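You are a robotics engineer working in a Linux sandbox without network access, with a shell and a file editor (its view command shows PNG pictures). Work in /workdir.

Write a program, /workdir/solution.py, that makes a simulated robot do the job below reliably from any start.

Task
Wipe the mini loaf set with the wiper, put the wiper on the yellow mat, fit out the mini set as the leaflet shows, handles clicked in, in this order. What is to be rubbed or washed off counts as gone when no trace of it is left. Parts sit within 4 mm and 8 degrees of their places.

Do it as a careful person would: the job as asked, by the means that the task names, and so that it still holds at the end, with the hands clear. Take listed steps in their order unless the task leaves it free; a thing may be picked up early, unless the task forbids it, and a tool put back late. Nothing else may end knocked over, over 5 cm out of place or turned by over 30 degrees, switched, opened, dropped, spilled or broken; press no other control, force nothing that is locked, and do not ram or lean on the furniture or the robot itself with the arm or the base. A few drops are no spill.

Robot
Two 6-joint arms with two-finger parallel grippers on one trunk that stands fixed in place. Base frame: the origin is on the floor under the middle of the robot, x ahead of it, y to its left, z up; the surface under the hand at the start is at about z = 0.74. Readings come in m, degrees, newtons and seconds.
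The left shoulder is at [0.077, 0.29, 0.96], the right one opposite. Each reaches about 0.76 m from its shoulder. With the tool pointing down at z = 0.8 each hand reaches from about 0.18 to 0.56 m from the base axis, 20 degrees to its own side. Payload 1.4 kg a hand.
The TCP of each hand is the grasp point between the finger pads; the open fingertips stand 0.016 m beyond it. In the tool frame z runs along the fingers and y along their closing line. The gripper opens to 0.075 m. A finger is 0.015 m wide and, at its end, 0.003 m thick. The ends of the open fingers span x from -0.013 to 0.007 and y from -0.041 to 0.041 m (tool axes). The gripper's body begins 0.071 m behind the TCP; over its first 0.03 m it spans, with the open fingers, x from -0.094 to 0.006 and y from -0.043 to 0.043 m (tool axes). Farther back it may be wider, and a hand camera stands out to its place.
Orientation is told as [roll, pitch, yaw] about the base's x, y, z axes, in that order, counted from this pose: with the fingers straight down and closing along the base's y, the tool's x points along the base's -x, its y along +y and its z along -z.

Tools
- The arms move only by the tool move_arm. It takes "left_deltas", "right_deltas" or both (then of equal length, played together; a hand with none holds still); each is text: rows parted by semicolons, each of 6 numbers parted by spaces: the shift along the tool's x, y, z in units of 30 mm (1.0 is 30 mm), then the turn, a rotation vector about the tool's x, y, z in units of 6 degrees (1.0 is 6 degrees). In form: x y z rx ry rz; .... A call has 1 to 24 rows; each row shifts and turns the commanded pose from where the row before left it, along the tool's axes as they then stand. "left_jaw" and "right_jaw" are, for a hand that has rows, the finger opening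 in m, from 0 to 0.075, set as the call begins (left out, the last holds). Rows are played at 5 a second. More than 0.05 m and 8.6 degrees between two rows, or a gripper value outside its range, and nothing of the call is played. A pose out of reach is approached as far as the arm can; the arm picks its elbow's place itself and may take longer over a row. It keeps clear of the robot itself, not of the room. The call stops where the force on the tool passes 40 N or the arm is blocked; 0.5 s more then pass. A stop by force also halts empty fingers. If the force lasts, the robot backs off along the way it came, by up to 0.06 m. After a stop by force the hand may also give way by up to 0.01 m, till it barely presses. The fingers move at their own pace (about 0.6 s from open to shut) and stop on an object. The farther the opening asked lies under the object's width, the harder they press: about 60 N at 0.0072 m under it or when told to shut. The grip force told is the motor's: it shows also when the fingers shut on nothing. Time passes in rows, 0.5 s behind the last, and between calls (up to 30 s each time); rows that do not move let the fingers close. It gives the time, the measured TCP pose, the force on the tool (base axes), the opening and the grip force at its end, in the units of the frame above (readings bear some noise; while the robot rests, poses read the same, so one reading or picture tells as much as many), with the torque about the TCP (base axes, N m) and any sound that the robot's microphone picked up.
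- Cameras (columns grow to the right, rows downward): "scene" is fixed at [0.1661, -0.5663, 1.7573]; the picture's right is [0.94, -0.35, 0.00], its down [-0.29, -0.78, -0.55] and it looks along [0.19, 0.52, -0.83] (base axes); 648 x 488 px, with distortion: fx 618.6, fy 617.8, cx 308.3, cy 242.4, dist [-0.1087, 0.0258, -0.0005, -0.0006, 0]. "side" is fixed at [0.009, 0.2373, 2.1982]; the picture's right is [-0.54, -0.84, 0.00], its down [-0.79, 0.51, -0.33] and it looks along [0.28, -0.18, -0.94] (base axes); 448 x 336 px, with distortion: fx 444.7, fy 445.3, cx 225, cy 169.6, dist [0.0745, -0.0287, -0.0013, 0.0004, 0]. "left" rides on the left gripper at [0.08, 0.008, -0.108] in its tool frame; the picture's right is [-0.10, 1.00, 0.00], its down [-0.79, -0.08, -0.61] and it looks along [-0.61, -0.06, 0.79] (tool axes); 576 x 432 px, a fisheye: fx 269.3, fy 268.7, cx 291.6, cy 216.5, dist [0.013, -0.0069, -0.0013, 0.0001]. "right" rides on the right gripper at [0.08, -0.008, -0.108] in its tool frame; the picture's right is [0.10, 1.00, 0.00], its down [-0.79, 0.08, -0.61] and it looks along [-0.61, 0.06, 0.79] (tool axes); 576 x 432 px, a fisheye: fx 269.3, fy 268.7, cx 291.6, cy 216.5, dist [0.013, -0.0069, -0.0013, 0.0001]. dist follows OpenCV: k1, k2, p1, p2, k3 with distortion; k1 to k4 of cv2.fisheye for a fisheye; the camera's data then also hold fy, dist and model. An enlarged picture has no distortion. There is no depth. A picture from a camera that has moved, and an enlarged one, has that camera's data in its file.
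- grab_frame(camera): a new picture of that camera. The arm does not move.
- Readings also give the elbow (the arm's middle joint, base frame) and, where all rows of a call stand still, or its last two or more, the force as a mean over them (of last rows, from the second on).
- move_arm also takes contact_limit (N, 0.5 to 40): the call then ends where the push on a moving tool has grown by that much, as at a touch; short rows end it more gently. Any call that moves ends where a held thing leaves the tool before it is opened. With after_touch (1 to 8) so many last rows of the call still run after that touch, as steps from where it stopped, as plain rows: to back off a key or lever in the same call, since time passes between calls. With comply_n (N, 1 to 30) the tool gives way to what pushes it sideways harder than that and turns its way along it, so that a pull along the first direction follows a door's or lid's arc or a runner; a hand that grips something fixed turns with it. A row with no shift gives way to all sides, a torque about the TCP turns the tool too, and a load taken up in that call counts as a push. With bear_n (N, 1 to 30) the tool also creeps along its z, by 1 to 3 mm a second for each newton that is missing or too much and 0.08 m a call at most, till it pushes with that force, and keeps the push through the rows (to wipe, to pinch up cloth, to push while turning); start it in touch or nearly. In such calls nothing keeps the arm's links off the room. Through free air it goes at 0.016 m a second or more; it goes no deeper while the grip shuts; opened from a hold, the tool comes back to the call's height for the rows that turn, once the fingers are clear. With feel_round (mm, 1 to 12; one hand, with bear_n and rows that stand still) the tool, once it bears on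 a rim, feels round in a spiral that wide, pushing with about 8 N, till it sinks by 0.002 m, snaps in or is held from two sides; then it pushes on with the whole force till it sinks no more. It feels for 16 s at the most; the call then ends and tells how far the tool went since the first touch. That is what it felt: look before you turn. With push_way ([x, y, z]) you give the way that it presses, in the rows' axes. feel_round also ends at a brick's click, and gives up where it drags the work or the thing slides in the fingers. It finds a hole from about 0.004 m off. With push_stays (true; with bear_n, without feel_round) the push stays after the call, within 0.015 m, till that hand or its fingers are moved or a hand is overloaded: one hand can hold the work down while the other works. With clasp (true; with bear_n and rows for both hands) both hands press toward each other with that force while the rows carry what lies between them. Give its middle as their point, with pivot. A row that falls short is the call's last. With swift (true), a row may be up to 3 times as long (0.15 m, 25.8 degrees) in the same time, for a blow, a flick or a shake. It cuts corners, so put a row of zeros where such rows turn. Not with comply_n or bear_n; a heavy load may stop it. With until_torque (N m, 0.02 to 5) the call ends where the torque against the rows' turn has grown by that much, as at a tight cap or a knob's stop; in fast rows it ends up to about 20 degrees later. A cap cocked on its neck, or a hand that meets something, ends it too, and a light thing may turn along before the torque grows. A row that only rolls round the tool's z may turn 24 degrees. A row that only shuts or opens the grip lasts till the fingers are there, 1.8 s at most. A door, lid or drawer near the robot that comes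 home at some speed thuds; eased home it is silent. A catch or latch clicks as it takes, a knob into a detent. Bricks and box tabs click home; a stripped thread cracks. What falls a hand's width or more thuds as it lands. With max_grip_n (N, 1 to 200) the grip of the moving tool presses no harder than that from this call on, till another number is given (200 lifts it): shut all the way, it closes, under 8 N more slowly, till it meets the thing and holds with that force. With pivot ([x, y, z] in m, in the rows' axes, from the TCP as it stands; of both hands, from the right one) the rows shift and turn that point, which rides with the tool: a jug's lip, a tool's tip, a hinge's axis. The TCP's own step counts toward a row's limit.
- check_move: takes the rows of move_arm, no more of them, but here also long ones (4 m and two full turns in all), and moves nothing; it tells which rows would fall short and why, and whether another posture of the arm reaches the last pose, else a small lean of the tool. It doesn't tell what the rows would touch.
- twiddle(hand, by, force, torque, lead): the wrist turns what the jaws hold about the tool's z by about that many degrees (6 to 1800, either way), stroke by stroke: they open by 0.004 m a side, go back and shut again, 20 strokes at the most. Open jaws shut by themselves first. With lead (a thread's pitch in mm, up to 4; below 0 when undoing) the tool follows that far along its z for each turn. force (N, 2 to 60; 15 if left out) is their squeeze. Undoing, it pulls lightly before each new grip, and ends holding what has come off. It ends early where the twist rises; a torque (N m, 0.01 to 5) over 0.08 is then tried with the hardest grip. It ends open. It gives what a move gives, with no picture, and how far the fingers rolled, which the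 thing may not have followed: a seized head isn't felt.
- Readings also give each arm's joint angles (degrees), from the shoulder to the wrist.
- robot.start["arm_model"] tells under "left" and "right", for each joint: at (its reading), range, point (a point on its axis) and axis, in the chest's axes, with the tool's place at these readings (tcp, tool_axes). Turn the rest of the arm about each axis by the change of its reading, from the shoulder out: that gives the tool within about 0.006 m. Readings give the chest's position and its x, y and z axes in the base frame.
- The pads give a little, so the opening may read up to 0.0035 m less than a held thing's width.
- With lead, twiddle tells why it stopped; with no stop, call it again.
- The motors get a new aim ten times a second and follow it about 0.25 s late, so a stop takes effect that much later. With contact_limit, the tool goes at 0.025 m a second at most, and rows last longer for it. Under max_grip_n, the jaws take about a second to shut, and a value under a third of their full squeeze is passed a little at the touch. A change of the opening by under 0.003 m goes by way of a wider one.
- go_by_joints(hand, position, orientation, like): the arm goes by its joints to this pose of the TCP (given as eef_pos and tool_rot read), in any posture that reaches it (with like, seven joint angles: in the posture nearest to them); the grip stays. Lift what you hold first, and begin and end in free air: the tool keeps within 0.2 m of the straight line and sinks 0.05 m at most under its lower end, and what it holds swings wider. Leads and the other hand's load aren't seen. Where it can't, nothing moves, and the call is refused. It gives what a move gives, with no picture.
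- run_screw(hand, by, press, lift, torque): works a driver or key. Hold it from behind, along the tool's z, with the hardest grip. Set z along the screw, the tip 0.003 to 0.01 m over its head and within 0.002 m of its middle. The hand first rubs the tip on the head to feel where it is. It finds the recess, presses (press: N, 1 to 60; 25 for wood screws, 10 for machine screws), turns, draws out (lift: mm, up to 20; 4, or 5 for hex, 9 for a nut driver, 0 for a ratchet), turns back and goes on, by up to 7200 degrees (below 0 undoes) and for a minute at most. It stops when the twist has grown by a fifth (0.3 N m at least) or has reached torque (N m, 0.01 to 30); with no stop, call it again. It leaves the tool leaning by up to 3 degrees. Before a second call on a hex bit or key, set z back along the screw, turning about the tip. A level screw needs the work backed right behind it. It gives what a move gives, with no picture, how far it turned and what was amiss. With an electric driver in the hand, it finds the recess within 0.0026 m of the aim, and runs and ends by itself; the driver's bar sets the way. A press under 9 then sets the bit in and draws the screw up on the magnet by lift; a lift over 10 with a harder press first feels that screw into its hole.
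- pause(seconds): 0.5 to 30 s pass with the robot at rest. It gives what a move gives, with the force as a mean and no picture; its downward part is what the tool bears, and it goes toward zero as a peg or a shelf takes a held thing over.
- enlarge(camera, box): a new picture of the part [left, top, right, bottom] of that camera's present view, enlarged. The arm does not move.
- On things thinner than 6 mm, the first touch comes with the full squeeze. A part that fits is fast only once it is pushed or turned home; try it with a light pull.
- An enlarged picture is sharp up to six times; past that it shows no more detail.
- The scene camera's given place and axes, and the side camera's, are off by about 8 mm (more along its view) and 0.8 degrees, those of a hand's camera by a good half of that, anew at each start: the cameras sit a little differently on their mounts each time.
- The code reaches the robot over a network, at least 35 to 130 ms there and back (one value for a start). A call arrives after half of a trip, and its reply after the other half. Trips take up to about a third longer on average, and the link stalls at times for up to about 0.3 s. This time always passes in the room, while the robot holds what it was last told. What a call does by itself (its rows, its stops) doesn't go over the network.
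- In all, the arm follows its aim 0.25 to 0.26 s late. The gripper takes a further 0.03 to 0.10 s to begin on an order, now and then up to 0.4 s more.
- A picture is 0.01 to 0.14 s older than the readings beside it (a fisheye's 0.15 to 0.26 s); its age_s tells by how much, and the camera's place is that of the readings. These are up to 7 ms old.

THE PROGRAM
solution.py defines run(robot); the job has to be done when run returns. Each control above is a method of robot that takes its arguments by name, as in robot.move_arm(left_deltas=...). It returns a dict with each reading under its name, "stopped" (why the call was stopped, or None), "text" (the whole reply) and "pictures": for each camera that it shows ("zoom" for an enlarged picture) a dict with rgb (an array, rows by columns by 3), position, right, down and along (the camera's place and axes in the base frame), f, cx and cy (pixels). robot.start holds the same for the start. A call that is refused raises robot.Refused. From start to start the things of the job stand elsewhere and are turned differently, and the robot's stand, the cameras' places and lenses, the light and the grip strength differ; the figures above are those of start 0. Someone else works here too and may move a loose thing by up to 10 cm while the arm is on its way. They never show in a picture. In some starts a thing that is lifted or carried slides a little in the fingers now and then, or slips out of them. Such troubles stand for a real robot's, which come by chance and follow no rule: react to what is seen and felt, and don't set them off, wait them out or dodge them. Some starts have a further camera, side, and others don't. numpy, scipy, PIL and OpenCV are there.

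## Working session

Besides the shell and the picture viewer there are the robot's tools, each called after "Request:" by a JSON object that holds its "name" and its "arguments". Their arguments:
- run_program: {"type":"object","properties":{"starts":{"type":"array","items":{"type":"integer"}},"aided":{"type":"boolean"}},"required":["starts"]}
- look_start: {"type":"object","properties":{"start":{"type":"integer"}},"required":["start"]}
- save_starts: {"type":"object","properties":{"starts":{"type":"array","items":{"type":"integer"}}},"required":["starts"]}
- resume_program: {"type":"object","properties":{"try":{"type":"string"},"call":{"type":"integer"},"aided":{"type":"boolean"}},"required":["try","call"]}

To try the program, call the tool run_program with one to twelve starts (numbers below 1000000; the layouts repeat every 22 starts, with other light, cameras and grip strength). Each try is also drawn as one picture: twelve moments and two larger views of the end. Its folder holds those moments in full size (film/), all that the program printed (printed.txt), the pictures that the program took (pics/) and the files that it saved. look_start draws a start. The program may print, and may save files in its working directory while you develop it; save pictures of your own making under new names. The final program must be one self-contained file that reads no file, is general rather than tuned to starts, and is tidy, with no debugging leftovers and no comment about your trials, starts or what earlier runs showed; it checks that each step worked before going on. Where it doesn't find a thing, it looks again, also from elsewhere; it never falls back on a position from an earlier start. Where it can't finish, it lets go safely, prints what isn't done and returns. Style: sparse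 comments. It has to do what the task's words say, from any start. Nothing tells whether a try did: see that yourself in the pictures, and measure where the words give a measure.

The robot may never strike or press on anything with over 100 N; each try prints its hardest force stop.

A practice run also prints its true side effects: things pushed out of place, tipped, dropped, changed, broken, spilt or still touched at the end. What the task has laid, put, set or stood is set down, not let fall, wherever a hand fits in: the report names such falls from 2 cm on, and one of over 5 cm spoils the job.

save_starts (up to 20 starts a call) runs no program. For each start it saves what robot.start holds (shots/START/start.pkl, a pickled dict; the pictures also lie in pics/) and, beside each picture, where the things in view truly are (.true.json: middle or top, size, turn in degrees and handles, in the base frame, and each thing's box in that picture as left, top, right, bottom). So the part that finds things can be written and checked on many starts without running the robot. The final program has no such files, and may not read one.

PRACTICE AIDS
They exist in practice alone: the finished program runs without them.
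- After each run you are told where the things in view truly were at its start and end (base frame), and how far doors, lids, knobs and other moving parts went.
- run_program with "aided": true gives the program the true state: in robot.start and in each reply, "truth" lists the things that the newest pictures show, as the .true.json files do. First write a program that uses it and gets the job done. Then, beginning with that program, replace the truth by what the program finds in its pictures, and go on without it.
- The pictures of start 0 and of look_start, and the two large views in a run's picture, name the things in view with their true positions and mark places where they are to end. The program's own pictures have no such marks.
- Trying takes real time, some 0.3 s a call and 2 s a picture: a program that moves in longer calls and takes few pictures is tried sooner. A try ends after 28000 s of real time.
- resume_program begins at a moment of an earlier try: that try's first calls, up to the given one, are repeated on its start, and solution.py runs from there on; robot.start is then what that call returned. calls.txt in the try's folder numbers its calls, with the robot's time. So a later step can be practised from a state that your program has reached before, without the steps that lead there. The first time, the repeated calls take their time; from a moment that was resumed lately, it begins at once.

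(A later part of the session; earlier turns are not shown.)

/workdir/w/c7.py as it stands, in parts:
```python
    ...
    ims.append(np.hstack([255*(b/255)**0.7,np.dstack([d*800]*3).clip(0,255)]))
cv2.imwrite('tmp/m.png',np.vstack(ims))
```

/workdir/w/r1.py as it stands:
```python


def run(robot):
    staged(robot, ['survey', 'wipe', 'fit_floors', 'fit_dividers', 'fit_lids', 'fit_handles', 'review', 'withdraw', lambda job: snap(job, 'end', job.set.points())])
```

Request:
{"name": "run_program", "arguments": {"starts": [208,209,210,218]}}

```text
start 208: the program ran to its end; ended at 351 s after 135 calls; force stops 0; side effects: none; picture: runs/031_start208/film.png
truly, at the start (base frame, m): wiper middle [0.384, -0.216, 0.751]; mini loaf set middle [0.54, 0.06, 0.772], turned -90.0 degrees; yellow mat top [0.385, -0.218, 0.744], turned -90.0 degrees; pierced false floor middle [0.362, 0.168, 0.752], turned -87.0 degrees; tin divider middle [0.522, -0.174, 0.764], turned -90.0 degrees; mini sliding lid middle [0.33, 0.353, 0.755], turned 176.0 degrees; pierced false floor middle [0.359, 0.077, 0.752], turned -79.0 degrees; tin divider middle [0.56, -0.174, 0.764], turned -90.0 degrees; mini sliding lid middle [0.448, 0.325, 0.755], turned -174.0 degrees; pierced false floor middle [0.346, -0.026, 0.752], turned -85.0 degrees; tin divider middle [0.598, -0.174, 0.764], turned -90.0 degrees; mini sliding lid middle [0.564, 0.34, 0.755], turned -175.0 degrees; carrying handle middle [0.56, -0.244, 0.778], turned -90.0 degrees; carrying handle middle [0.56, -0.286, 0.778], turned -90.0 degrees; red spacer middle [0.325, -0.565, 0.752], turned 180.0 degrees; five-hole plate middle [0.385, -0.435, 0.748], turned -65.0 degrees
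truly, at the end (base frame, m): wiper middle [0.37, -0.219, 0.755]; mini loaf set middle [0.539, 0.058, 0.772], turned -90.0 degrees; yellow mat top [0.385, -0.218, 0.744], turned -90.0 degrees; pierced false floor middle [0.362, 0.168, 0.752], turned -87.0 degrees; tin divider middle [0.522, -0.174, 0.764], turned -90.0 degrees; mini sliding lid middle [0.33, 0.353, 0.755], turned 176.0 degrees; pierced false floor middle [0.359, 0.077, 0.752], turned -79.0 degrees; tin divider middle [0.56, -0.174, 0.764], turned -90.0 degrees; mini sliding lid middle [0.448, 0.325, 0.755], turned -174.0 degrees; pierced false floor middle [0.346, -0.026, 0.752], turned -85.0 degrees; tin divider middle [0.598, -0.174, 0.764], turned -90.0 degrees; mini sliding lid middle [0.564, 0.34, 0.755], turned -175.0 degrees; carrying handle middle [0.56, -0.244, 0.778], turned -90.0 degrees; carrying handle middle [0.56, -0.286, 0.778], turned -90.0 degrees; red spacer middle [0.325, -0.565, 0.752], turned 180.0 degrees; short silver post middle [0.37, -0.625, 0.771], turned 180.0 degrees
END withdraw

start 209: the program ran to its end; ended at 325 s after 123 calls; force stops 0; side effects: none; picture: runs/031_start209/film.png
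truly, at the start (base frame, m): wiper middle [0.384, -0.116, 0.751]; mini loaf set middle [0.54, 0.16, 0.772], turned -90.0 degrees; yellow mat top [0.385, -0.118, 0.744], turned -90.0 degrees; pierced false floor middle [0.367, 0.255, 0.752], turned -92.0 degrees; tin divider middle [0.522, -0.074, 0.764], turned -90.0 degrees; mini sliding lid middle [0.316, 0.433, 0.755], turned 178.0 degrees; pierced false floor middle [0.329, 0.161, 0.752], turned 98.0 degrees; tin divider middle [0.56, -0.074, 0.764], turned -90.0 degrees; mini sliding lid middle [0.462, 0.421, 0.755], turned 178.0 degrees; pierced false floor middle [0.357, 0.044, 0.752], turned -90.0 degrees; tin divider middle [0.598, -0.074, 0.764], turned -90.0 degrees; mini sliding lid middle [0.578, 0.446, 0.755], turned 178.0 degrees; carrying handle middle [0.56, -0.144, 0.778], turned -90.0 degrees; carrying handle middle [0.56, -0.186, 0.778], turned -90.0 degrees; red spacer middle [0.325, -0.465, 0.752], turned -180.0 degrees; short silver post middle [0.37, -0.525, 0.771], turned -180.0 degrees
truly, at the end (base frame, m): wiper middle [0.388, -0.117, 0.756]; mini loaf set middle [0.539, 0.158, 0.772], turned -90.0 degrees; yellow mat top [0.385, -0.118, 0.744], turned -90.0 degrees; pierced false floor middle [0.367, 0.255, 0.752], turned -92.0 degrees; tin divider middle [0.522, -0.074, 0.764], turned -90.0 degrees; mini sliding lid middle [0.316, 0.433, 0.755], turned 178.0 degrees; pierced false floor middle [0.329, 0.161, 0.752], turned 98.0 degrees; tin divider middle [0.56, -0.074, 0.764], turned -90.0 degrees; mini sliding lid middle [0.462, 0.421, 0.755], turned 178.0 degrees; pierced false floor middle [0.357, 0.044, 0.752], turned -90.0 degrees; tin divider middle [0.598, -0.074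, 0.764], turned -90.0 degrees; mini sliding lid middle [0.578, 0.446, 0.755], turned 178.0 degrees; carrying handle middle [0.56, -0.144, 0.778], turned -90.0 degrees; carrying handle middle [0.56, -0.186, 0.778], turned -90.0 degrees; red spacer middle [0.325, -0.465, 0.752], turned -180.0 degrees; short silver post middle [0.37, -0.525, 0.771], turned -180.0 degrees
END withdraw

start 210: the program ran to its end; ended at 315 s after 121 calls; force stops 0; side effects: none; picture: runs/031_start210/film.png
truly, at the start (base frame, m): wiper middle [0.384, -0.116, 0.751]; mini loaf set middle [0.54, 0.16, 0.772], turned -90.0 degrees; yellow mat top [0.385, -0.118, 0.744], turned -90.0 degrees; pierced false floor middle [0.36, 0.242, 0.752], turned 89.0 degrees; tin divider middle [0.522, -0.074, 0.764], turned -90.0 degrees; mini sliding lid middle [0.341, 0.451, 0.755], turned 172.0 degrees; pierced false floor middle [0.365, 0.122, 0.752], turned 72.0 degrees; tin divider middle [0.56, -0.074, 0.764], turned -90.0 degrees; mini sliding lid middle [0.46, 0.429, 0.755], turned -177.0 degrees; pierced false floor middle [0.356, 0.02, 0.752], turned 95.0 degrees; tin divider middle [0.598, -0.074, 0.764], turned -90.0 degrees; mini sliding lid middle [0.64, 0.457, 0.755], turned 70.0 degrees; carrying handle middle [0.56, -0.144, 0.778], turned -90.0 degrees; carrying handle middle [0.56, -0.186, 0.778], turned -90.0 degrees; red spacer middle [0.325, -0.465, 0.752], turned 180.0 degrees; short silver post middle [0.37, -0.525, 0.771], turned 180.0 degrees
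truly, at the end (base frame, m): wiper middle [0.4, -0.1, 0.758]; mini loaf set middle [0.54, 0.159, 0.772], turned -91.0 degrees; yellow mat top [0.385, -0.118, 0.744], turned -90.0 degrees; pierced false floor middle [0.36, 0.242, 0.752], turned 89.0 degrees; tin divider middle [0.522, -0.074, 0.764], turned -90.0 degrees; mini sliding lid middle [0.341, 0.451, 0.755], turned 172.0 degrees; pierced false floor middle [0.365, 0.122, 0.752], turned 72.0 degrees; tin divider middle [0.56, -0.074, 0.764], turned -90.0 degrees; mini sliding lid middle [0.46, 0.429, 0.755], turned -177.0 degrees; pierced false floor middle [0.356, 0.02, 0.752], turned 95.0 degrees; tin divider middle [0.598, -0.074, 0.764], turned -90.0 degrees; mini sliding lid middle [0.64, 0.457, 0.755], turned 70.0 degrees; carrying handle middle [0.56, -0.144, 0.778], turned -90.0 degrees; carrying handle middle [0.56, -0.186, 0.778], turned -90.0 degrees; red spacer middle [0.325, -0.465, 0.752], turned 180.0 degrees; short silver post middle [0.37, -0.525, 0.771], turned 180.0 degrees
END withdraw

start 218: the program ran to its end; ended at 369 s after 141 calls; force stops 0; side effects: none; picture: runs/031_start218/film.png
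truly, at the start (base frame, m): wiper middle [0.384, -0.316, 0.751]; mini loaf set middle [0.54, -0.04, 0.772], turned -90.0 degrees; yellow mat top [0.385, -0.318, 0.744], turned -90.0 degrees; pierced false floor middle [0.339, 0.084, 0.752], turned -87.0 degrees; tin divider middle [0.522, -0.274, 0.764], turned -90.0 degrees; mini sliding lid middle [0.327, 0.221, 0.755], turned -175.0 degrees; pierced false floor middle [0.354, -0.025, 0.752], turned -88.0 degrees; tin divider middle [0.56, -0.274, 0.764], turned -90.0 degrees; mini sliding lid middle [0.487, 0.222, 0.755], turned -175.0 degrees; pierced false floor middle [0.396, -0.158, 0.754], turned 18.0 degrees; tin divider middle [0.598, -0.274, 0.764], turned -90.0 degrees; mini sliding lid middle [0.657, 0.273, 0.755], turned 70.0 degrees; carrying handle middle [0.56, -0.344, 0.778], turned -90.0 degrees; carrying handle middle [0.56, -0.386, 0.778], turned -90.0 degrees; five-hole plate middle [0.385, -0.535, 0.748], turned -65.0 degrees; red spacer middle [0.325, -0.665, 0.752], turned 180.0 degrees
truly, at the end (base frame, m): wiper middle [0.389, -0.272, 0.756]; mini loaf set middle [0.54, -0.039, 0.772], turned -89.0 degrees; yellow mat top [0.385, -0.318, 0.744], turned -90.0 degrees; pierced false floor middle [0.339, 0.084, 0.752], turned -87.0 degrees; tin divider middle [0.522, -0.274, 0.764], turned -90.0 degrees; mini sliding lid middle [0.327, 0.221, 0.755], turned -175.0 degrees; pierced false floor middle [0.354, -0.025, 0.752], turned -88.0 degrees; tin divider middle [0.56, -0.274, 0.764], turned -90.0 degrees; mini sliding lid middle [0.487, 0.222, 0.755], turned -175.0 degrees; pierced false floor middle [0.396, -0.158, 0.754], turned 18.0 degrees; tin divider middle [0.598, -0.274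, 0.764], turned -90.0 degrees; mini sliding lid middle [0.657, 0.273, 0.755], turned 70.0 degrees; carrying handle middle [0.56, -0.344, 0.778], turned -90.0 degrees; carrying handle middle [0.56, -0.386, 0.778], turned -90.0 degrees; red spacer middle [0.325, -0.665, 0.752], turned 180.0 degrees; five-hole plate middle [0.385, -0.535, 0.748], turned -65.0 degrees
END withdraw
```

```bash
cd /workdir; for s in 208 209 210 218; do echo $s; grep -E " tug |wiped|on mat|stain" runs/031_start$s/log.txt | tr -d '[]' | awk '/tug/{printf "%s ", $6} /wiped/{printf "| "} /on mat/{printf "\n  mat %.2f ",$5} /stain/{printf " st %s/%s",$5,$7} END{print ""}'; done
```

```text
208
| | 0.37 0.25 -0.12 0.18 -0.72 2.7 7.76 6.94 4.09 | | 2.47 3.4 2.34 2.86 1.7 4. 2.62 2.94 2.54 | | 3.2 2.73 2.96 3.39 3.8 3.21 3.01 0.23 -2.38 
  mat 1.00  st 0.026/0 st 0.015/0 st 0.015/0
209
| | -0.12 1.62 2.16 0.28 2.52 1.05 1.86 1.36 1.59 | | 0.76 -1.52 0.83 -0.99 0.12 -0.36 -0.65 2.18 0.58 | | 4.27 3.59 1.97 3. 1. 2.12 0.5 -1.43 -5.28 
  mat 1.00  st 0.020/0 st 0.019/0 st 0.010/0
210
| | 0.81 1.74 0.91 0.85 0.93 -0.3 0.22 0.19 0.76 | | 1.48 1.98 1.52 1.87 2.49 1.49 2.84 1.6 0.9 | | 2.1 0.7 0.63 1.26 3.33 2.2 1.28 0.33 -1.84 
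  mat 1.00  st 0.013/0 st 0.022/0 st 0.029/0
218
| | 1.16 1.85 1. 2.39 2.81 1.02 0.62 3.2 1.67 | | 0.66 0.21 0.75 0.38 1.39 1.55 2.74 4.34 2.84 | | 3.81 4.22 4.01 3.52 4.55 3.01 5.13 4.73 3.71 
  mat 1.00  st 0.031/2 st 0.014/0 st 0.018/0
```

```bash
cd /workdir; ./mk w/r1.py; rm -rf src_run032; cp -r src src_run032; df -h /workdir | tail -1
```

```text
2298 solution.py
/dev/vda        252G   17G   65G  21% /
```

Request:
{"name": "run_program", "arguments": {"starts": [56,57,58,59,60,61,62,63,64,65,66,67]}}

```text
start 56: the program ran to its end; ended at 1062 s after 581 calls; force stops 0; side effects: none; picture: runs/032_start56/film.png
truly, at the start (base frame, m): wiper middle [0.384, -0.116, 0.751]; mini loaf set middle [0.54, 0.16, 0.772], turned -90.0 degrees; yellow mat top [0.385, -0.118, 0.744], turned -90.0 degrees; pierced false floor middle [0.36, 0.242, 0.752], turned 89.0 degrees; tin divider middle [0.522, -0.074, 0.764], turned -90.0 degrees; mini sliding lid middle [0.341, 0.451, 0.755], turned 172.0 degrees; pierced false floor middle [0.365, 0.122, 0.752], turned 72.0 degrees; tin divider middle [0.56, -0.074, 0.764], turned -90.0 degrees; mini sliding lid middle [0.46, 0.429, 0.755], turned -177.0 degrees; pierced false floor middle [0.356, 0.02, 0.752], turned 95.0 degrees; tin divider middle [0.598, -0.074, 0.764], turned -90.0 degrees; mini sliding lid middle [0.64, 0.457, 0.755], turned 70.0 degrees; carrying handle middle [0.56, -0.144, 0.778], turned -90.0 degrees; carrying handle middle [0.56, -0.186, 0.778], turned -90.0 degrees; red spacer middle [0.325, -0.465, 0.752], turned 180.0 degrees; short silver post middle [0.37, -0.525, 0.771], turned 180.0 degrees
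truly, at the end (base frame, m): wiper middle [0.387, -0.133, 0.757]; mini loaf set middle [0.542, 0.158, 0.772], turned -90.0 degrees; yellow mat top [0.385, -0.118, 0.744], turned -90.0 degrees; pierced false floor middle [0.541, 0.255, 0.76], turned 90.0 degrees; tin divider middle [0.542, 0.255, 0.775], turned -90.0 degrees; mini sliding lid middle [0.541, 0.159, 0.805], turned -90.0 degrees; pierced false floor middle [0.542, 0.059, 0.76], turned 90.0 degrees; tin divider middle [0.542, 0.157, 0.775], turned -89.0 degrees; mini sliding lid middle [0.541, 0.255, 0.805], turned -90.0 degrees; pierced false floor middle [0.542, 0.158, 0.76], turned 90.0 degrees; tin divider middle [0.542, 0.06, 0.775], turned -89.0 degrees; mini sliding lid middle [0.541, 0.059, 0.805], turned -90.0 degrees; carrying handle middle [0.542, 0.31, 0.798], turned -90.0 degrees; carrying handle middle [0.542, 0.006, 0.798], turned -90.0 degrees; red spacer middle [0.325, -0.465, 0.752], turned 180.0 degrees; short silver post middle [0.37, -0.525, 0.771], turned 180.0 degrees
END <function run.<locals>.<lambda> at 0x7f577f03ba60>

start 57: the program ran to its end; ended at 1098 s after 634 calls; force stops 0; side effects: none; picture: runs/032_start57/film.png
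truly, at the start (base frame, m): wiper middle [0.384, -0.216, 0.751]; mini loaf set middle [0.54, 0.06, 0.772], turned -90.0 degrees; yellow mat top [0.385, -0.218, 0.744], turned -90.0 degrees; pierced false floor middle [0.349, 0.163, 0.752], turned -80.0 degrees; tin divider middle [0.522, -0.174, 0.764], turned -90.0 degrees; mini sliding lid middle [0.327, 0.321, 0.755], turned -177.0 degrees; pierced false floor middle [0.349, 0.074, 0.752], turned -93.0 degrees; tin divider middle [0.56, -0.174, 0.764], turned -90.0 degrees; mini sliding lid middle [0.447, 0.35, 0.755], turned -176.0 degrees; pierced false floor middle [0.358, -0.05, 0.752], turned -77.0 degrees; tin divider middle [0.598, -0.174, 0.764], turned -90.0 degrees; mini sliding lid middle [0.578, 0.345, 0.755], turned -173.0 degrees; carrying handle middle [0.56, -0.244, 0.778], turned -90.0 degrees; carrying handle middle [0.56, -0.286, 0.778], turned -90.0 degrees; red spacer middle [0.325, -0.565, 0.752], turned 180.0 degrees; five-hole plate middle [0.385, -0.435, 0.748], turned -65.0 degrees
truly, at the end (base frame, m): wiper middle [0.364, -0.196, 0.756]; mini loaf set middle [0.541, 0.06, 0.772], turned -90.0 degrees; yellow mat top [0.385, -0.218, 0.744], turned -90.0 degrees; pierced false floor middle [0.543, 0.157, 0.76], turned -90.0 degrees; tin divider middle [0.543, 0.156, 0.775], turned -89.0 degrees; mini sliding lid middle [0.54, 0.157, 0.805], turned -90.0 degrees; pierced false floor middle [0.544, 0.059, 0.76], turned -90.0 degrees; tin divider middle [0.543, 0.061, 0.775], turned -90.0 degrees; mini sliding lid middle [0.541, 0.059, 0.805], turned -90.0 degrees; pierced false floor middle [0.542, -0.037, 0.76], turned -90.0 degrees; tin divider middle [0.541, -0.039, 0.775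], turned -90.0 degrees; mini sliding lid middle [0.54, -0.038, 0.805], turned -90.0 degrees; carrying handle middle [0.542, -0.092, 0.798], turned -90.0 degrees; carrying handle middle [0.541, 0.212, 0.798], turned -90.0 degrees; red spacer middle [0.325, -0.565, 0.752], turned 180.0 degrees; short silver post middle [0.37, -0.625, 0.771], turned 180.0 degrees
END <function run.<locals>.<lambda> at 0x7fbb0163ba60>

start 58: the program ran to its end; ended at 1074 s after 602 calls; force stops 0; side effects: none; picture: runs/032_start58/film.png
truly, at the start (base frame, m): wiper middle [0.384, -0.216, 0.751]; mini loaf set middle [0.54, 0.06, 0.772], turned -90.0 degrees; yellow mat top [0.385, -0.218, 0.744], turned -90.0 degrees; pierced false floor middle [0.358, 0.15, 0.752], turned -84.0 degrees; tin divider middle [0.522, -0.174, 0.764], turned -90.0 degrees; mini sliding lid middle [0.337, 0.291, 0.755], turned 178.0 degrees; pierced false floor middle [0.342, 0.066, 0.752], turned -84.0 degrees; tin divider middle [0.56, -0.174, 0.764], turned -90.0 degrees; mini sliding lid middle [0.456, 0.334, 0.755], turned 171.0 degrees; pierced false floor middle [0.354, -0.024, 0.752], turned -102.0 degrees; tin divider middle [0.598, -0.174, 0.764], turned -90.0 degrees; mini sliding lid middle [0.573, 0.346, 0.755], turned 176.0 degrees; carrying handle middle [0.56, -0.244, 0.778], turned -90.0 degrees; carrying handle middle [0.56, -0.286, 0.778], turned -90.0 degrees; red spacer middle [0.325, -0.565, 0.752], turned 180.0 degrees; five-hole plate middle [0.385, -0.435, 0.748], turned -65.0 degrees
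truly, at the end (base frame, m): wiper middle [0.372, -0.199, 0.759]; mini loaf set middle [0.542, 0.058, 0.772], turned -90.0 degrees; yellow mat top [0.385, -0.218, 0.744], turned -90.0 degrees; pierced false floor middle [0.542, 0.156, 0.76], turned -90.0 degrees; tin divider middle [0.542, 0.155, 0.775], turned -90.0 degrees; mini sliding lid middle [0.541, 0.155, 0.805], turned -90.0 degrees; pierced false floor middle [0.543, 0.058, 0.76], turned -90.0 degrees; tin divider middle [0.542, 0.058, 0.775], turned -90.0 degrees; mini sliding lid middle [0.541, 0.057, 0.805], turned -90.0 degrees; pierced false floor middle [0.543, -0.039, 0.76], turned -90.0 degrees; tin divider middle [0.543, -0.039, 0.775], turned -90.0 degrees; mini sliding lid middle [0.541, -0.04, 0.805], turned -90.0 degrees; carrying handle middle [0.541, -0.094, 0.798], turned -90.0 degrees; carrying handle middle [0.542, 0.21, 0.798], turned -90.0 degrees; red spacer middle [0.325, -0.565, 0.752], turned 180.0 degrees; short silver post middle [0.37, -0.625, 0.771], turned 180.0 degrees
END <function run.<locals>.<lambda> at 0x7fce00f43a60>

start 59: the program ran to its end; ended at 1142 s after 625 calls; force stops 0; side effects: none; picture: runs/032_start59/film.png
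truly, at the start (base frame, m): wiper middle [0.384, -0.216, 0.751]; mini loaf set middle [0.54, 0.06, 0.772], turned -90.0 degrees; yellow mat top [0.385, -0.218, 0.744], turned -90.0 degrees; pierced false floor middle [0.358, 0.147, 0.752], turned -83.0 degrees; tin divider middle [0.522, -0.174, 0.764], turned -90.0 degrees; mini sliding lid middle [0.324, 0.317, 0.755], turned 159.0 degrees; pierced false floor middle [0.353, 0.046, 0.752], turned -93.0 degrees; tin divider middle [0.56, -0.174, 0.764], turned -90.0 degrees; mini sliding lid middle [0.453, 0.357, 0.755], turned 180.0 degrees; pierced false floor middle [0.345, -0.036, 0.752], turned -91.0 degrees; tin divider middle [0.598, -0.174, 0.764], turned -90.0 degrees; mini sliding lid middle [0.579, 0.329, 0.755], turned -178.0 degrees; carrying handle middle [0.56, -0.244, 0.778], turned -90.0 degrees; carrying handle middle [0.56, -0.286, 0.778], turned -90.0 degrees; red spacer middle [0.325, -0.565, 0.752], turned 180.0 degrees; five-hole plate middle [0.385, -0.435, 0.748], turned -65.0 degrees
truly, at the end (base frame, m): wiper middle [0.38, -0.224, 0.759]; mini loaf set middle [0.541, 0.058, 0.772], turned -90.0 degrees; yellow mat top [0.385, -0.218, 0.744], turned -90.0 degrees; pierced false floor middle [0.543, -0.04, 0.76], turned -90.0 degrees; tin divider middle [0.543, 0.155, 0.775], turned -89.0 degrees; mini sliding lid middle [0.541, 0.155, 0.805], turned -90.0 degrees; pierced false floor middle [0.543, 0.057, 0.76], turned -90.0 degrees; tin divider middle [0.542, 0.058, 0.775], turned -90.0 degrees; mini sliding lid middle [0.541, 0.059, 0.805], turned -90.0 degrees; pierced false floor middle [0.542, 0.154, 0.76], turned -90.0 degrees; tin divider middle [0.542, -0.039, 0.775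], turned -90.0 degrees; mini sliding lid middle [0.54, -0.039, 0.805], turned -90.0 degrees; carrying handle middle [0.542, -0.094, 0.798], turned -90.0 degrees; carrying handle middle [0.541, 0.21, 0.798], turned -90.0 degrees; red spacer middle [0.325, -0.565, 0.752], turned 180.0 degrees; short silver post middle [0.37, -0.625, 0.771], turned 180.0 degrees
END <function run.<locals>.<lambda> at 0x7ff70d63ba60>

start 60: the program ran to its end; ended at 1115 s after 623 calls; force stops 0; side effects: none; picture: runs/032_start60/film.png
truly, at the start (base frame, m): wiper middle [0.384, -0.266, 0.751]; mini loaf set middle [0.54, 0.01, 0.772], turned -90.0 degrees; yellow mat top [0.385, -0.268, 0.744], turned -90.0 degrees; pierced false floor middle [0.343, 0.129, 0.752], turned -80.0 degrees; tin divider middle [0.522, -0.224, 0.764], turned -90.0 degrees; mini sliding lid middle [0.327, 0.301, 0.755], turned -180.0 degrees; pierced false floor middle [0.355, 0.01, 0.752], turned -89.0 degrees; tin divider middle [0.56, -0.224, 0.764], turned -90.0 degrees; mini sliding lid middle [0.447, 0.289, 0.755], turned -170.0 degrees; pierced false floor middle [0.345, -0.103, 0.752], turned -85.0 degrees; tin divider middle [0.598, -0.224, 0.764], turned -90.0 degrees; mini sliding lid middle [0.653, 0.297, 0.755], turned 79.0 degrees; carrying handle middle [0.56, -0.294, 0.778], turned -90.0 degrees; carrying handle middle [0.56, -0.336, 0.778], turned -90.0 degrees; five-hole plate middle [0.385, -0.485, 0.748], turned -65.0 degrees
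truly, at the end (base frame, m): wiper middle [0.379, -0.242, 0.763]; mini loaf set middle [0.541, 0.012, 0.772], turned -90.0 degrees; yellow mat top [0.385, -0.268, 0.744], turned -90.0 degrees; pierced false floor middle [0.543, 0.108, 0.76], turned -90.0 degrees; mini sliding lid middle [0.541, 0.012, 0.805], turned -90.0 degrees; mini sliding lid middle [0.54, 0.11, 0.805], turned -90.0 degrees; mini sliding lid middle [0.54, -0.087, 0.805], turned -90.0 degrees; carrying handle middle [0.541, -0.14, 0.798], turned -90.0 degrees; carrying handle middle [0.541, 0.164, 0.798], turned -90.0 degrees; red spacer middle [0.325, -0.615, 0.752], turned 180.0 degrees; five-hole plate middle [0.385, -0.485, 0.748], turned -65.0 degrees; short silver post middle [0.37, -0.675, 0.771], turned 180.0 degrees; plain silver cup middle [0.318, -0.85, 0.753], turned 180.0 degrees
END <function run.<locals>.<lambda> at 0x7f91cde3fa60>

start 61: the program ran to its end; ended at 1188 s after 621 calls; force stops 0; side effects: none; picture: runs/032_start61/film.png
truly, at the start (base frame, m): wiper middle [0.384, -0.266, 0.751]; mini loaf set middle [0.54, 0.01, 0.772], turned -90.0 degrees; yellow mat top [0.385, -0.268, 0.744], turned -90.0 degrees; pierced false floor middle [0.344, 0.094, 0.752], turned -78.0 degrees; tin divider middle [0.522, -0.224, 0.764], turned -90.0 degrees; mini sliding lid middle [0.33, 0.267, 0.755], turned -8.0 degrees; pierced false floor middle [0.358, 0.01, 0.752], turned -91.0 degrees; tin divider middle [0.56, -0.224, 0.764], turned -90.0 degrees; mini sliding lid middle [0.448, 0.298, 0.755], turned 179.0 degrees; pierced false floor middle [0.351, -0.123, 0.754], turned -56.0 degrees; tin divider middle [0.598, -0.224, 0.764],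 turned -90.0 degrees; mini sliding lid middle [0.558, 0.276, 0.755], turned -176.0 degrees; carrying handle middle [0.56, -0.294, 0.778], turned -90.0 degrees; carrying handle middle [0.56, -0.336, 0.778], turned -90.0 degrees; five-hole plate middle [0.385, -0.485, 0.748], turned -65.0 degrees; red spacer middle [0.325, -0.615, 0.752], turned 180.0 degrees
truly, at the end (base frame, m): wiper middle [0.375, -0.272, 0.755]; mini loaf set middle [0.541, 0.011, 0.772], turned -90.0 degrees; yellow mat top [0.385, -0.268, 0.744], turned -90.0 degrees; pierced false floor middle [0.542, -0.087, 0.76], turned -90.0 degrees; tin divider middle [0.541, 0.11, 0.775], turned -90.0 degrees; mini sliding lid middle [0.541, 0.108, 0.805], turned -90.0 degrees; pierced false floor middle [0.54, 0.011, 0.76], turned -90.0 degrees; tin divider middle [0.54, 0.012, 0.775], turned -90.0 degrees; mini sliding lid middle [0.541, 0.012, 0.805], turned -90.0 degrees; pierced false floor middle [0.541, 0.108, 0.76], turned -90.0 degrees; mini sliding lid middle [0.541, -0.087, 0.805], turned -90.0 degrees; carrying handle middle [0.541, -0.141, 0.798], turned -90.0 degrees; carrying handle middle [0.542, 0.163, 0.798], turned -90.0 degrees; red spacer middle [0.325, -0.615, 0.752], turned 180.0 degrees; five-hole plate middle [0.385, -0.485, 0.748], turned -65.0 degrees; short silver post middle [0.37, -0.675, 0.771], turned 180.0 degrees
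END <function run.<locals>.<lambda> at 0x7f2cf6c3ba60>

start 62: the program ran to its end; ended at 1018 s after 581 calls; force stops 0; side effects: none; picture: runs/032_start62/film.png
truly, at the start (base frame, m): wiper middle [0.384, -0.266, 0.751]; mini loaf set middle [0.54, 0.01, 0.772], turned -90.0 degrees; yellow mat top [0.385, -0.268, 0.744], turned -90.0 degrees; pierced false floor middle [0.361, 0.114, 0.752], turned -84.0 degrees; tin divider middle [0.522, -0.224, 0.764], turned -90.0 degrees; mini sliding lid middle [0.327, 0.258, 0.755], turned 175.0 degrees; pierced false floor middle [0.349, 0.023, 0.752], turned -95.0 degrees; tin divider middle [0.56, -0.224, 0.764], turned -90.0 degrees; mini sliding lid middle [0.465, 0.285, 0.755], turned 179.0 degrees; pierced false floor middle [0.344, -0.08, 0.752], turned -97.0 degrees; tin divider middle [0.598, -0.224, 0.764], turned -90.0 degrees; mini sliding lid middle [0.59, 0.284, 0.755], turned -175.0 degrees; carrying handle middle [0.56, -0.294, 0.778], turned -90.0 degrees; carrying handle middle [0.56, -0.336, 0.778], turned -90.0 degrees; five-hole plate middle [0.385, -0.485, 0.748], turned -65.0 degrees; red spacer middle [0.325, -0.615, 0.752], turned 180.0 degrees
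truly, at the end (base frame, m): wiper middle [0.379, -0.267, 0.755]; mini loaf set middle [0.542, 0.011, 0.772], turned -90.0 degrees; yellow mat top [0.385, -0.268, 0.744], turned -90.0 degrees; mini sliding lid middle [0.54, 0.11, 0.805], turned -90.0 degrees; tin divider middle [0.543, 0.013, 0.775], turned -90.0 degrees; mini sliding lid middle [0.541, 0.012, 0.805], turned -90.0 degrees; mini sliding lid middle [0.541, -0.086, 0.805], turned -90.0 degrees; carrying handle middle [0.541, -0.141, 0.798], turned -90.0 degrees; carrying handle middle [0.542, 0.163, 0.798], turned -90.0 degrees; red spacer middle [0.325, -0.615, 0.752], turned 180.0 degrees; five-hole plate middle [0.385, -0.485, 0.748], turned -65.0 degrees; short silver post middle [0.37, -0.675, 0.771], turned 180.0 degrees; plain silver cup middle [0.318, -0.85, 0.753], turned 180.0 degrees
END <function run.<locals>.<lambda> at 0x7f54e9a3fa60>

start 63: the program ran to its end; ended at 1148 s after 625 calls; force stops 0; side effects: none; picture: runs/032_start63/film.png
truly, at the start (base frame, m): wiper middle [0.384, -0.216, 0.751]; mini loaf set middle [0.54, 0.06, 0.772], turned -90.0 degrees; yellow mat top [0.385, -0.218, 0.744], turned -90.0 degrees; pierced false floor middle [0.352, 0.168, 0.752], turned -79.0 degrees; tin divider middle [0.522, -0.174, 0.764], turned -90.0 degrees; mini sliding lid middle [0.335, 0.314, 0.755], turned -169.0 degrees; pierced false floor middle [0.352, 0.077, 0.752], turned 88.0 degrees; tin divider middle [0.56, -0.174, 0.764], turned -90.0 degrees; mini sliding lid middle [0.47, 0.348, 0.755], turned -177.0 degrees; pierced false floor middle [0.354, -0.024, 0.752], turned -102.0 degrees; tin divider middle [0.598, -0.174, 0.764],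 turned -90.0 degrees; mini sliding lid middle [0.66, 0.38, 0.755], turned 88.0 degrees; carrying handle middle [0.56, -0.244, 0.778], turned -90.0 degrees; carrying handle middle [0.56, -0.286, 0.778], turned -90.0 degrees; red spacer middle [0.325, -0.565, 0.752], turned 180.0 degrees; five-hole plate middle [0.385, -0.435, 0.748], turned -65.0 degrees
truly, at the end (base frame, m): wiper middle [0.375, -0.21, 0.757]; mini loaf set middle [0.541, 0.059, 0.772], turned -90.0 degrees; yellow mat top [0.385, -0.218, 0.744], turned -90.0 degrees; pierced false floor middle [0.54, -0.04, 0.76], turned -90.0 degrees; tin divider middle [0.54, 0.158, 0.775], turned -90.0 degrees; mini sliding lid middle [0.541, 0.059, 0.805], turned -90.0 degrees; pierced false floor middle [0.542, 0.059, 0.76], turned 90.0 degrees; tin divider middle [0.541, 0.059, 0.775], turned -90.0 degrees; mini sliding lid middle [0.541, 0.157, 0.805], turned -90.0 degrees; pierced false floor middle [0.54, 0.156, 0.76], turned -90.0 degrees; tin divider middle [0.539, -0.04, 0.775], turned -90.0 degrees; mini sliding lid middle [0.54, -0.039, 0.805], turned -90.0 degrees; carrying handle middle [0.541, -0.093, 0.798], turned -90.0 degrees; carrying handle middle [0.541, 0.211, 0.798], turned -90.0 degrees; red spacer middle [0.325, -0.565, 0.752], turned 180.0 degrees; short silver post middle [0.37, -0.625, 0.771], turned 180.0 degrees
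END <function run.<locals>.<lambda> at 0x7f47fc53ba60>

start 64: the program ran to its end; ended at 1087 s after 586 calls; force stops 0; side effects: none; picture: runs/032_start64/film.png
truly, at the start (base frame, m): wiper middle [0.384, -0.316, 0.751]; mini loaf set middle [0.54, -0.04, 0.772], turned -90.0 degrees; yellow mat top [0.385, -0.318, 0.744], turned -90.0 degrees; pierced false floor middle [0.339, 0.084, 0.752], turned -87.0 degrees; tin divider middle [0.522, -0.274, 0.764], turned -90.0 degrees; mini sliding lid middle [0.327, 0.221, 0.755], turned -175.0 degrees; pierced false floor middle [0.354, -0.025, 0.752], turned -88.0 degrees; tin divider middle [0.56, -0.274, 0.764], turned -90.0 degrees; mini sliding lid middle [0.487, 0.222, 0.755], turned -175.0 degrees; pierced false floor middle [0.396, -0.158, 0.754], turned 18.0 degrees; tin divider middle [0.598, -0.274, 0.764], turned -90.0 degrees; mini sliding lid middle [0.657, 0.273, 0.755], turned 70.0 degrees; carrying handle middle [0.56, -0.344, 0.778], turned -90.0 degrees; carrying handle middle [0.56, -0.386, 0.778], turned -90.0 degrees; five-hole plate middle [0.385, -0.535, 0.748], turned -65.0 degrees
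truly, at the end (base frame, m): wiper middle [0.384, -0.293, 0.751]; mini loaf set middle [0.541, -0.039, 0.772], turned -90.0 degrees; yellow mat top [0.385, -0.318, 0.744], turned -90.0 degrees; pierced false floor middle [0.54, -0.137, 0.76], turned -90.0 degrees; tin divider middle [0.539, 0.059, 0.775], turned -90.0 degrees; mini sliding lid middle [0.541, -0.038, 0.805], turned -90.0 degrees; pierced false floor middle [0.54, 0.058, 0.76], turned -90.0 degrees; tin divider middle [0.542, -0.04, 0.775], turned -90.0 degrees; mini sliding lid middle [0.541, 0.059, 0.805], turned -90.0 degrees; pierced false floor middle [0.544, -0.038, 0.76], turned 90.0 degrees; tin divider middle [0.541, -0.136, 0.775], turned -90.0 degrees; mini sliding lid middle [0.54, -0.137, 0.805], turned -90.0 degrees; carrying handle middle [0.541, -0.191, 0.798], turned -90.0 degrees; carrying handle middle [0.542, 0.113, 0.798], turned -90.0 degrees; red spacer middle [0.325, -0.665, 0.752], turned 180.0 degrees; five-hole plate middle [0.385, -0.535, 0.748], turned -65.0 degrees
END <function run.<locals>.<lambda> at 0x7f895973ba60>

start 65: the program ran to its end; ended at 1065 s after 603 calls; force stops 0; side effects: none; picture: runs/032_start65/film.png
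truly, at the start (base frame, m): wiper middle [0.384, -0.216, 0.751]; mini loaf set middle [0.54, 0.06, 0.772], turned -90.0 degrees; yellow mat top [0.385, -0.218, 0.744], turned -90.0 degrees; pierced false floor middle [0.341, 0.146, 0.752], turned -87.0 degrees; tin divider middle [0.522, -0.174, 0.764], turned -90.0 degrees; mini sliding lid middle [0.325, 0.342, 0.755], turned 22.0 degrees; pierced false floor middle [0.361, 0.066, 0.752], turned -94.0 degrees; tin divider middle [0.56, -0.174, 0.764], turned -90.0 degrees; mini sliding lid middle [0.455, 0.325, 0.755], turned -178.0 degrees; pierced false floor middle [0.354, -0.069, 0.754], turned -67.0 degrees; tin divider middle [0.598, -0.174, 0.764], turned -90.0 degrees; mini sliding lid middle [0.58, 0.338, 0.755], turned 176.0 degrees; carrying handle middle [0.56, -0.244, 0.778], turned -90.0 degrees; carrying handle middle [0.56, -0.286, 0.778], turned -90.0 degrees; red spacer middle [0.325, -0.565, 0.752], turned 180.0 degrees; five-hole plate middle [0.385, -0.435, 0.748], turned -65.0 degrees
truly, at the end (base frame, m): wiper middle [0.375, -0.2, 0.757]; mini loaf set middle [0.541, 0.061, 0.772], turned -90.0 degrees; yellow mat top [0.385, -0.218, 0.744], turned -90.0 degrees; pierced false floor middle [0.539, 0.159, 0.76], turned -90.0 degrees; mini sliding lid middle [0.541, 0.16, 0.805], turned -90.0 degrees; pierced false floor middle [0.542, 0.062, 0.76], turned -90.0 degrees; mini sliding lid middle [0.541, 0.062, 0.805], turned -90.0 degrees; mini sliding lid middle [0.541, -0.036, 0.805], turned -90.0 degrees; carrying handle middle [0.541, -0.091, 0.798], turned -90.0 degrees; carrying handle middle [0.542, 0.213, 0.798], turned -90.0 degrees; red spacer middle [0.325, -0.565,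 0.752], turned 180.0 degrees; short silver post middle [0.37, -0.625, 0.771], turned 180.0 degrees; five-hole plate middle [0.385, -0.435, 0.748], turned -65.0 degrees; plain silver cup middle [0.318, -0.8, 0.753], turned 180.0 degrees; fluted gold cup middle [0.394, -0.8, 0.753], turned 180.0 degrees; plain silver cup middle [0.318, -0.875, 0.753], turned -167.0 degrees
END <function run.<locals>.<lambda> at 0x7f45b4e3ba60>

start 66: the program ran to its end; ended at 1081 s after 606 calls; force stops 0; side effects: none; picture: runs/032_start66/film.png
truly, at the start (base frame, m): wiper middle [0.384, -0.266, 0.751]; mini loaf set middle [0.54, 0.01, 0.772], turned -90.0 degrees; yellow mat top [0.385, -0.268, 0.744], turned -90.0 degrees; pierced false floor middle [0.332, 0.114, 0.752], turned -90.0 degrees; tin divider middle [0.522, -0.224, 0.764], turned -90.0 degrees; mini sliding lid middle [0.335, 0.29, 0.755], turned -164.0 degrees; pierced false floor middle [0.342, 0.006, 0.752], turned -101.0 degrees; tin divider middle [0.56, -0.224, 0.764], turned -90.0 degrees; mini sliding lid middle [0.471, 0.281, 0.755], turned 170.0 degrees; pierced false floor middle [0.356, -0.094, 0.752], turned -86.0 degrees; tin divider middle [0.598, -0.224, 0.764], turned -90.0 degrees; mini sliding lid middle [0.647, 0.319, 0.755], turned -114.0 degrees; carrying handle middle [0.56, -0.294, 0.778], turned -90.0 degrees; carrying handle middle [0.56, -0.336, 0.778], turned -90.0 degrees; five-hole plate middle [0.385, -0.485, 0.748], turned -65.0 degrees; red spacer middle [0.325, -0.615, 0.752], turned 180.0 degrees
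truly, at the end (base frame, m): wiper middle [0.389, -0.234, 0.759]; mini loaf set middle [0.541, 0.012, 0.772], turned -90.0 degrees; yellow mat top [0.385, -0.268, 0.744], turned -90.0 degrees; pierced false floor middle [0.542, -0.085, 0.76], turned -90.0 degrees; mini sliding lid middle [0.541, 0.012, 0.805], turned -90.0 degrees; pierced false floor middle [0.542, 0.011, 0.76], turned -90.0 degrees; mini sliding lid middle [0.541, 0.11, 0.805], turned -90.0 degrees; pierced false floor middle [0.541, 0.108, 0.76], turned -90.0 degrees; mini sliding lid middle [0.541, -0.086, 0.805], turned -90.0 degrees; carrying handle middle [0.541, -0.14, 0.798], turned -90.0 degrees; carrying handle middle [0.541, 0.164, 0.798], turned -90.0 degrees; red spacer middle [0.325, -0.615, 0.752], turned 180.0 degrees; five-hole plate middle [0.385, -0.485, 0.748], turned -65.0 degrees; short silver post middle [0.37, -0.675, 0.771], turned 180.0 degrees; plain silver cup middle [0.318, -0.85, 0.753], turned 180.0 degrees
END <function run.<locals>.<lambda> at 0x7f527ca3fa60>

start 67: the program ran to its end; ended at 1098 s after 599 calls; force stops 0; side effects: none; picture: runs/032_start67/film.png
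truly, at the start (base frame, m): wiper middle [0.384, -0.216, 0.751]; mini loaf set middle [0.54, 0.06, 0.772], turned -90.0 degrees; yellow mat top [0.385, -0.218, 0.744], turned -90.0 degrees; pierced false floor middle [0.354, 0.171, 0.752], turned -86.0 degrees; tin divider middle [0.522, -0.174, 0.764], turned -90.0 degrees; mini sliding lid middle [0.324, 0.307, 0.755], turned -176.0 degrees; pierced false floor middle [0.361, 0.059, 0.752], turned -96.0 degrees; tin divider middle [0.56, -0.174, 0.764], turned -90.0 degrees; mini sliding lid middle [0.452, 0.339, 0.755], turned 179.0 degrees; pierced false floor middle [0.339, -0.039, 0.752], turned -89.0 degrees; tin divider middle [0.598, -0.174, 0.764], turned -90.0 degrees; mini sliding lid middle [0.658, 0.372, 0.755], turned 179.0 degrees; carrying handle middle [0.56, -0.244, 0.778], turned -90.0 degrees; carrying handle middle [0.56, -0.286, 0.778], turned -90.0 degrees; red spacer middle [0.325, -0.565, 0.752], turned 180.0 degrees; five-hole plate middle [0.385, -0.435, 0.748], turned -65.0 degrees
truly, at the end (base frame, m): wiper middle [0.364, -0.212, 0.763]; mini loaf set middle [0.542, 0.058, 0.772], turned -90.0 degrees; yellow mat top [0.385, -0.218, 0.744], turned -90.0 degrees; pierced false floor middle [0.542, -0.04, 0.76], turned -90.0 degrees; tin divider middle [0.541, 0.156, 0.775], turned -90.0 degrees; mini sliding lid middle [0.541, 0.057, 0.805], turned -90.0 degrees; pierced false floor middle [0.54, 0.058, 0.76], turned -90.0 degrees; tin divider middle [0.539, 0.059, 0.775], turned -90.0 degrees; mini sliding lid middle [0.541, 0.155, 0.805], turned -90.0 degrees; pierced false floor middle [0.541, 0.155, 0.76], turned -90.0 degrees; tin divider middle [0.541, -0.041, 0.775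], turned -90.0 degrees; mini sliding lid middle [0.541, -0.04, 0.805], turned -90.0 degrees; carrying handle middle [0.542, -0.094, 0.798], turned -90.0 degrees; carrying handle middle [0.542, 0.21, 0.798], turned -90.0 degrees; red spacer middle [0.325, -0.565, 0.752], turned 180.0 degrees; five-hole plate middle [0.385, -0.435, 0.748], turned -65.0 degrees
END <function run.<locals>.<lambda> at 0x7f6afec3fa60>
```

```bash
cd /workdir; for s in $(seq 56 67); do echo "== $s: SITS $(grep -c SITS runs/032_start$s/log.txt) routes $(grep -c ROUTE runs/032_start$s/log.txt) $(grep REVIEW runs/032_start$s/log.txt | cut -d' ' -f3-)"; grep -E "SLIPPED|RECOVERED|FAILED|Traceback|TEXT.*(stop|thud|left the|reach)" runs/032_start$s/log.txt | cut -c1-150; grep -E " tug |wiped|on mat|stain" runs/032_start$s/log.txt | tr -d '[]' | awk '/tug/{if($6>m)m=$6; n++} /on mat/{printf " mat %.2f",$5} /stain/{printf " st %s/%s",$5,$7} END{print " tugs",n,"max",m}'; done
```

```text
== 56: SITS 11 routes 15 REVIEW [True, True, True, True, True]
182 460s RECOVERED false floor None [357.1  177.03   0.77   0.09   0.51 162.07]
 mat 1.00 st 0.012/0 st 0.018/0 st 0.017/0 mat 1.00 tugs 27 max 2.72
== 57: SITS 11 routes 16 REVIEW [True, True, True, True, True]
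581 1018s TEXT ['heard: snap', 'stops so far: 1', 'stopped in row 1 (right hand): the arm was blocked; the commanded pose is now the measured one']
582 1019s TEXT ['stops so far: 1']
583 1020s TEXT ['stops so far: 1']
584 1022s TEXT ['stops so far: 1']
585 1023s TEXT ['stops so far: 1']
588 1026s TEXT ['stops so far: 1']
589 1031s TEXT ['stops so far: 1']
590 1034s TEXT ['stops so far: 1']
591 1035s TEXT ['stops so far: 1']
593 1040s TEXT ['stops so far: 1']
594 1042s TEXT ['stops so far: 1']
597 1045s TEXT ['stops so far: 1']
598 1046s TEXT ['stops so far: 1']
599 1047s TEXT ['stops so far: 1']
600 1048s TEXT ['stops so far: 1']
601 1050s TEXT ['stops so far: 1']
602 1050s TEXT ['stops so far: 1']
603 1052s TEXT ['stops so far: 1']
604 1053s TEXT ['stops so far: 1']
605 1055s TEXT ['stops so far: 1']
606 1056s TEXT ['stops so far: 1']
609 1060s TEXT ['stops so far: 1']
610 1060s TEXT ['stops so far: 1']
611 1061s TEXT ['stops so far: 1']
613 1064s TEXT ['stops so far: 1']
614 1064s TEXT ['stops so far: 1']
615 1066s TEXT ['stops so far: 1']
616 1067s TEXT ['stops so far: 1']
617 1068s TEXT ['heard: snap', 'stops so far: 1']
618 1068s TEXT ['stops so far: 1']
619 1069s TEXT ['stops so far: 1']
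620 1071s TEXT ['stops so far: 1']
621 1072s TEXT ['stops so far: 1']
624 1076s TEXT ['stops so far: 1']
625 1078s TEXT ['stops so far: 1']
627 1085s TEXT ['stops so far: 1']
628 1089s TEXT ['stops so far: 1']
629 1090s TEXT ['stops so far: 1']
631 1096s TEXT ['stops so far: 1']
632 1097s TEXT ['stops so far: 1']
 mat 1.00 st 0.016/0 st 0.025/0 st 0.024/0 mat 1.00 tugs 27 max 3.38
== 58: SITS 11 routes 15 REVIEW [True, True, True, True, True]
 mat 1.00 st 0.009/0 st 0.011/0 st 0.037/8 mat 1.00 tugs 27 max 4.46
== 59: SITS 11 routes 16 REVIEW [True, True, True, True, True]
188 455s RECOVERED false floor None [317.53  42.51   1.14  -0.22   0.2   -3.41]
 mat 1.00 st 0.016/0 st 0.024/0 st 0.012/0 mat 1.00 tugs 27 max 4.72
== 60: SITS 11 routes 15 REVIEW [True, True, True, True, True]
 mat 1.00 st 0.011/0 st 0.013/0 st 0.012/0 mat 1.00 tugs 27 max 3.89
== 61: SITS 11 routes 15 REVIEW [True, True, True, True, True]
458 922s RECOVERED lid None [293.53  81.82   0.48   0.06  -0.28 -90.02]
 mat 1.00 st 0.021/0 st 0.012/0 st 0.014/0 mat 1.00 tugs 27 max 5.62
== 62: SITS 11 routes 14 REVIEW [True, True, True, True, True]
 mat 1.00 st 0.019/0 st 0.019/0 st 0.011/0 mat 1.00 tugs 27 max 4.9
== 63: SITS 11 routes 16 REVIEW [True, True, True, True, True]
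168 436s RECOVERED false floor None [342.2   -0.84   0.26   0.03  -0.14 -11.89]
 mat 1.00 st 0.012/0 st 0.035/7 st 0.018/0 mat 1.00 tugs 27 max 5.98
== 64: SITS 11 routes 15 REVIEW [True, True, True, True, True]
 mat 1.00 st 0.015/0 st 0.012/0 st 0.019/0 mat 1.00 tugs 27 max 4.11
== 65: SITS 11 routes 14 REVIEW [True, True, True, True, True]
 mat 1.00 st 0.017/0 st 0.015/0 st 0.010/0 mat 1.00 tugs 27 max 7.49
== 66: SITS 11 routes 15 REVIEW [True, True, True, True, True]
 mat 1.00 st 0.014/0 st 0.018/0 st 0.010/0 mat 1.00 tugs 27 max 4.43
== 67: SITS 11 routes 15 REVIEW [True, True, True, True, True]
 mat 1.00 st 0.048/18 st 0.031/2 st 0.018/0 mat 1.00 tugs 27 max 7.31
```

```bash
cd /workdir; cat mont.py; ls runs/032_start67/tin*; python3 - <<'EOF'
import cv2,glob,numpy as np
rows=[]
for s in range(56,68):
    fs=sorted(glob.glob(f'/workdir/runs/032_start{s}/tin*.png'))
    ims=[cv2.imread(f) for f in fs][:3]
    ims=[np.clip(im.astype(float)*140/np.median(im),0,255).astype(np.uint8) for im in ims]
    r=np.hstack(ims); cv2.putText(r,str(s),(2,14),0,0.5,(0,0,255),1); rows.append(r)
M=np.hstack([np.vstack(rows[:6]),np.vstack(rows[6:])]); print(M.shape); cv2.imwrite('tmp/m.png',M)
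EOF
```

```text
import sys,cv2,numpy as np
def mont(files,out,cols=2,scale=1.0,gamma=1.0,label=True):
    ims=[]
    for f in files:
        im=cv2.imread(f) if isinstance(f,str) else f
        if scale!=1: im=cv2.resize(im,None,fx=scale,fy=scale,interpolation=cv2.INTER_AREA if scale<1 else cv2.INTER_CUBIC)
        if gamma!=1: im=(255*(im/255.)**gamma).astype(np.uint8)
        if label and isinstance(f,str): cv2.putText(im,f.split('/')[-1][:-4],(5,18),0,0.6,(0,255,255),2)
        ims.append(im)
    h=max(i.shape[0] for i in ims); w=max(i.shape[1] for i in ims)
    ims=[cv2.copyMakeBorder(i,0,h-i.shape[0],0,w-i.shape[1],0) for i in ims]
    while len(ims)%cols: ims.append(ims[0]*0)
    cv2.imwrite(out,np.vstack([np.hstack(ims[r:r+cols]) for r in range(0,len(ims),cols)]))
if __name__=='__main__':
    mont(sys.argv[5:],sys.argv[1],int(sys.argv[2]),float(sys.argv[3]),float(sys.argv[4]))
runs/032_start67/tin129_98.png
runs/032_start67/tin133_0.png
runs/032_start67/tin138_-98.png
(792, 1824, 3)
```

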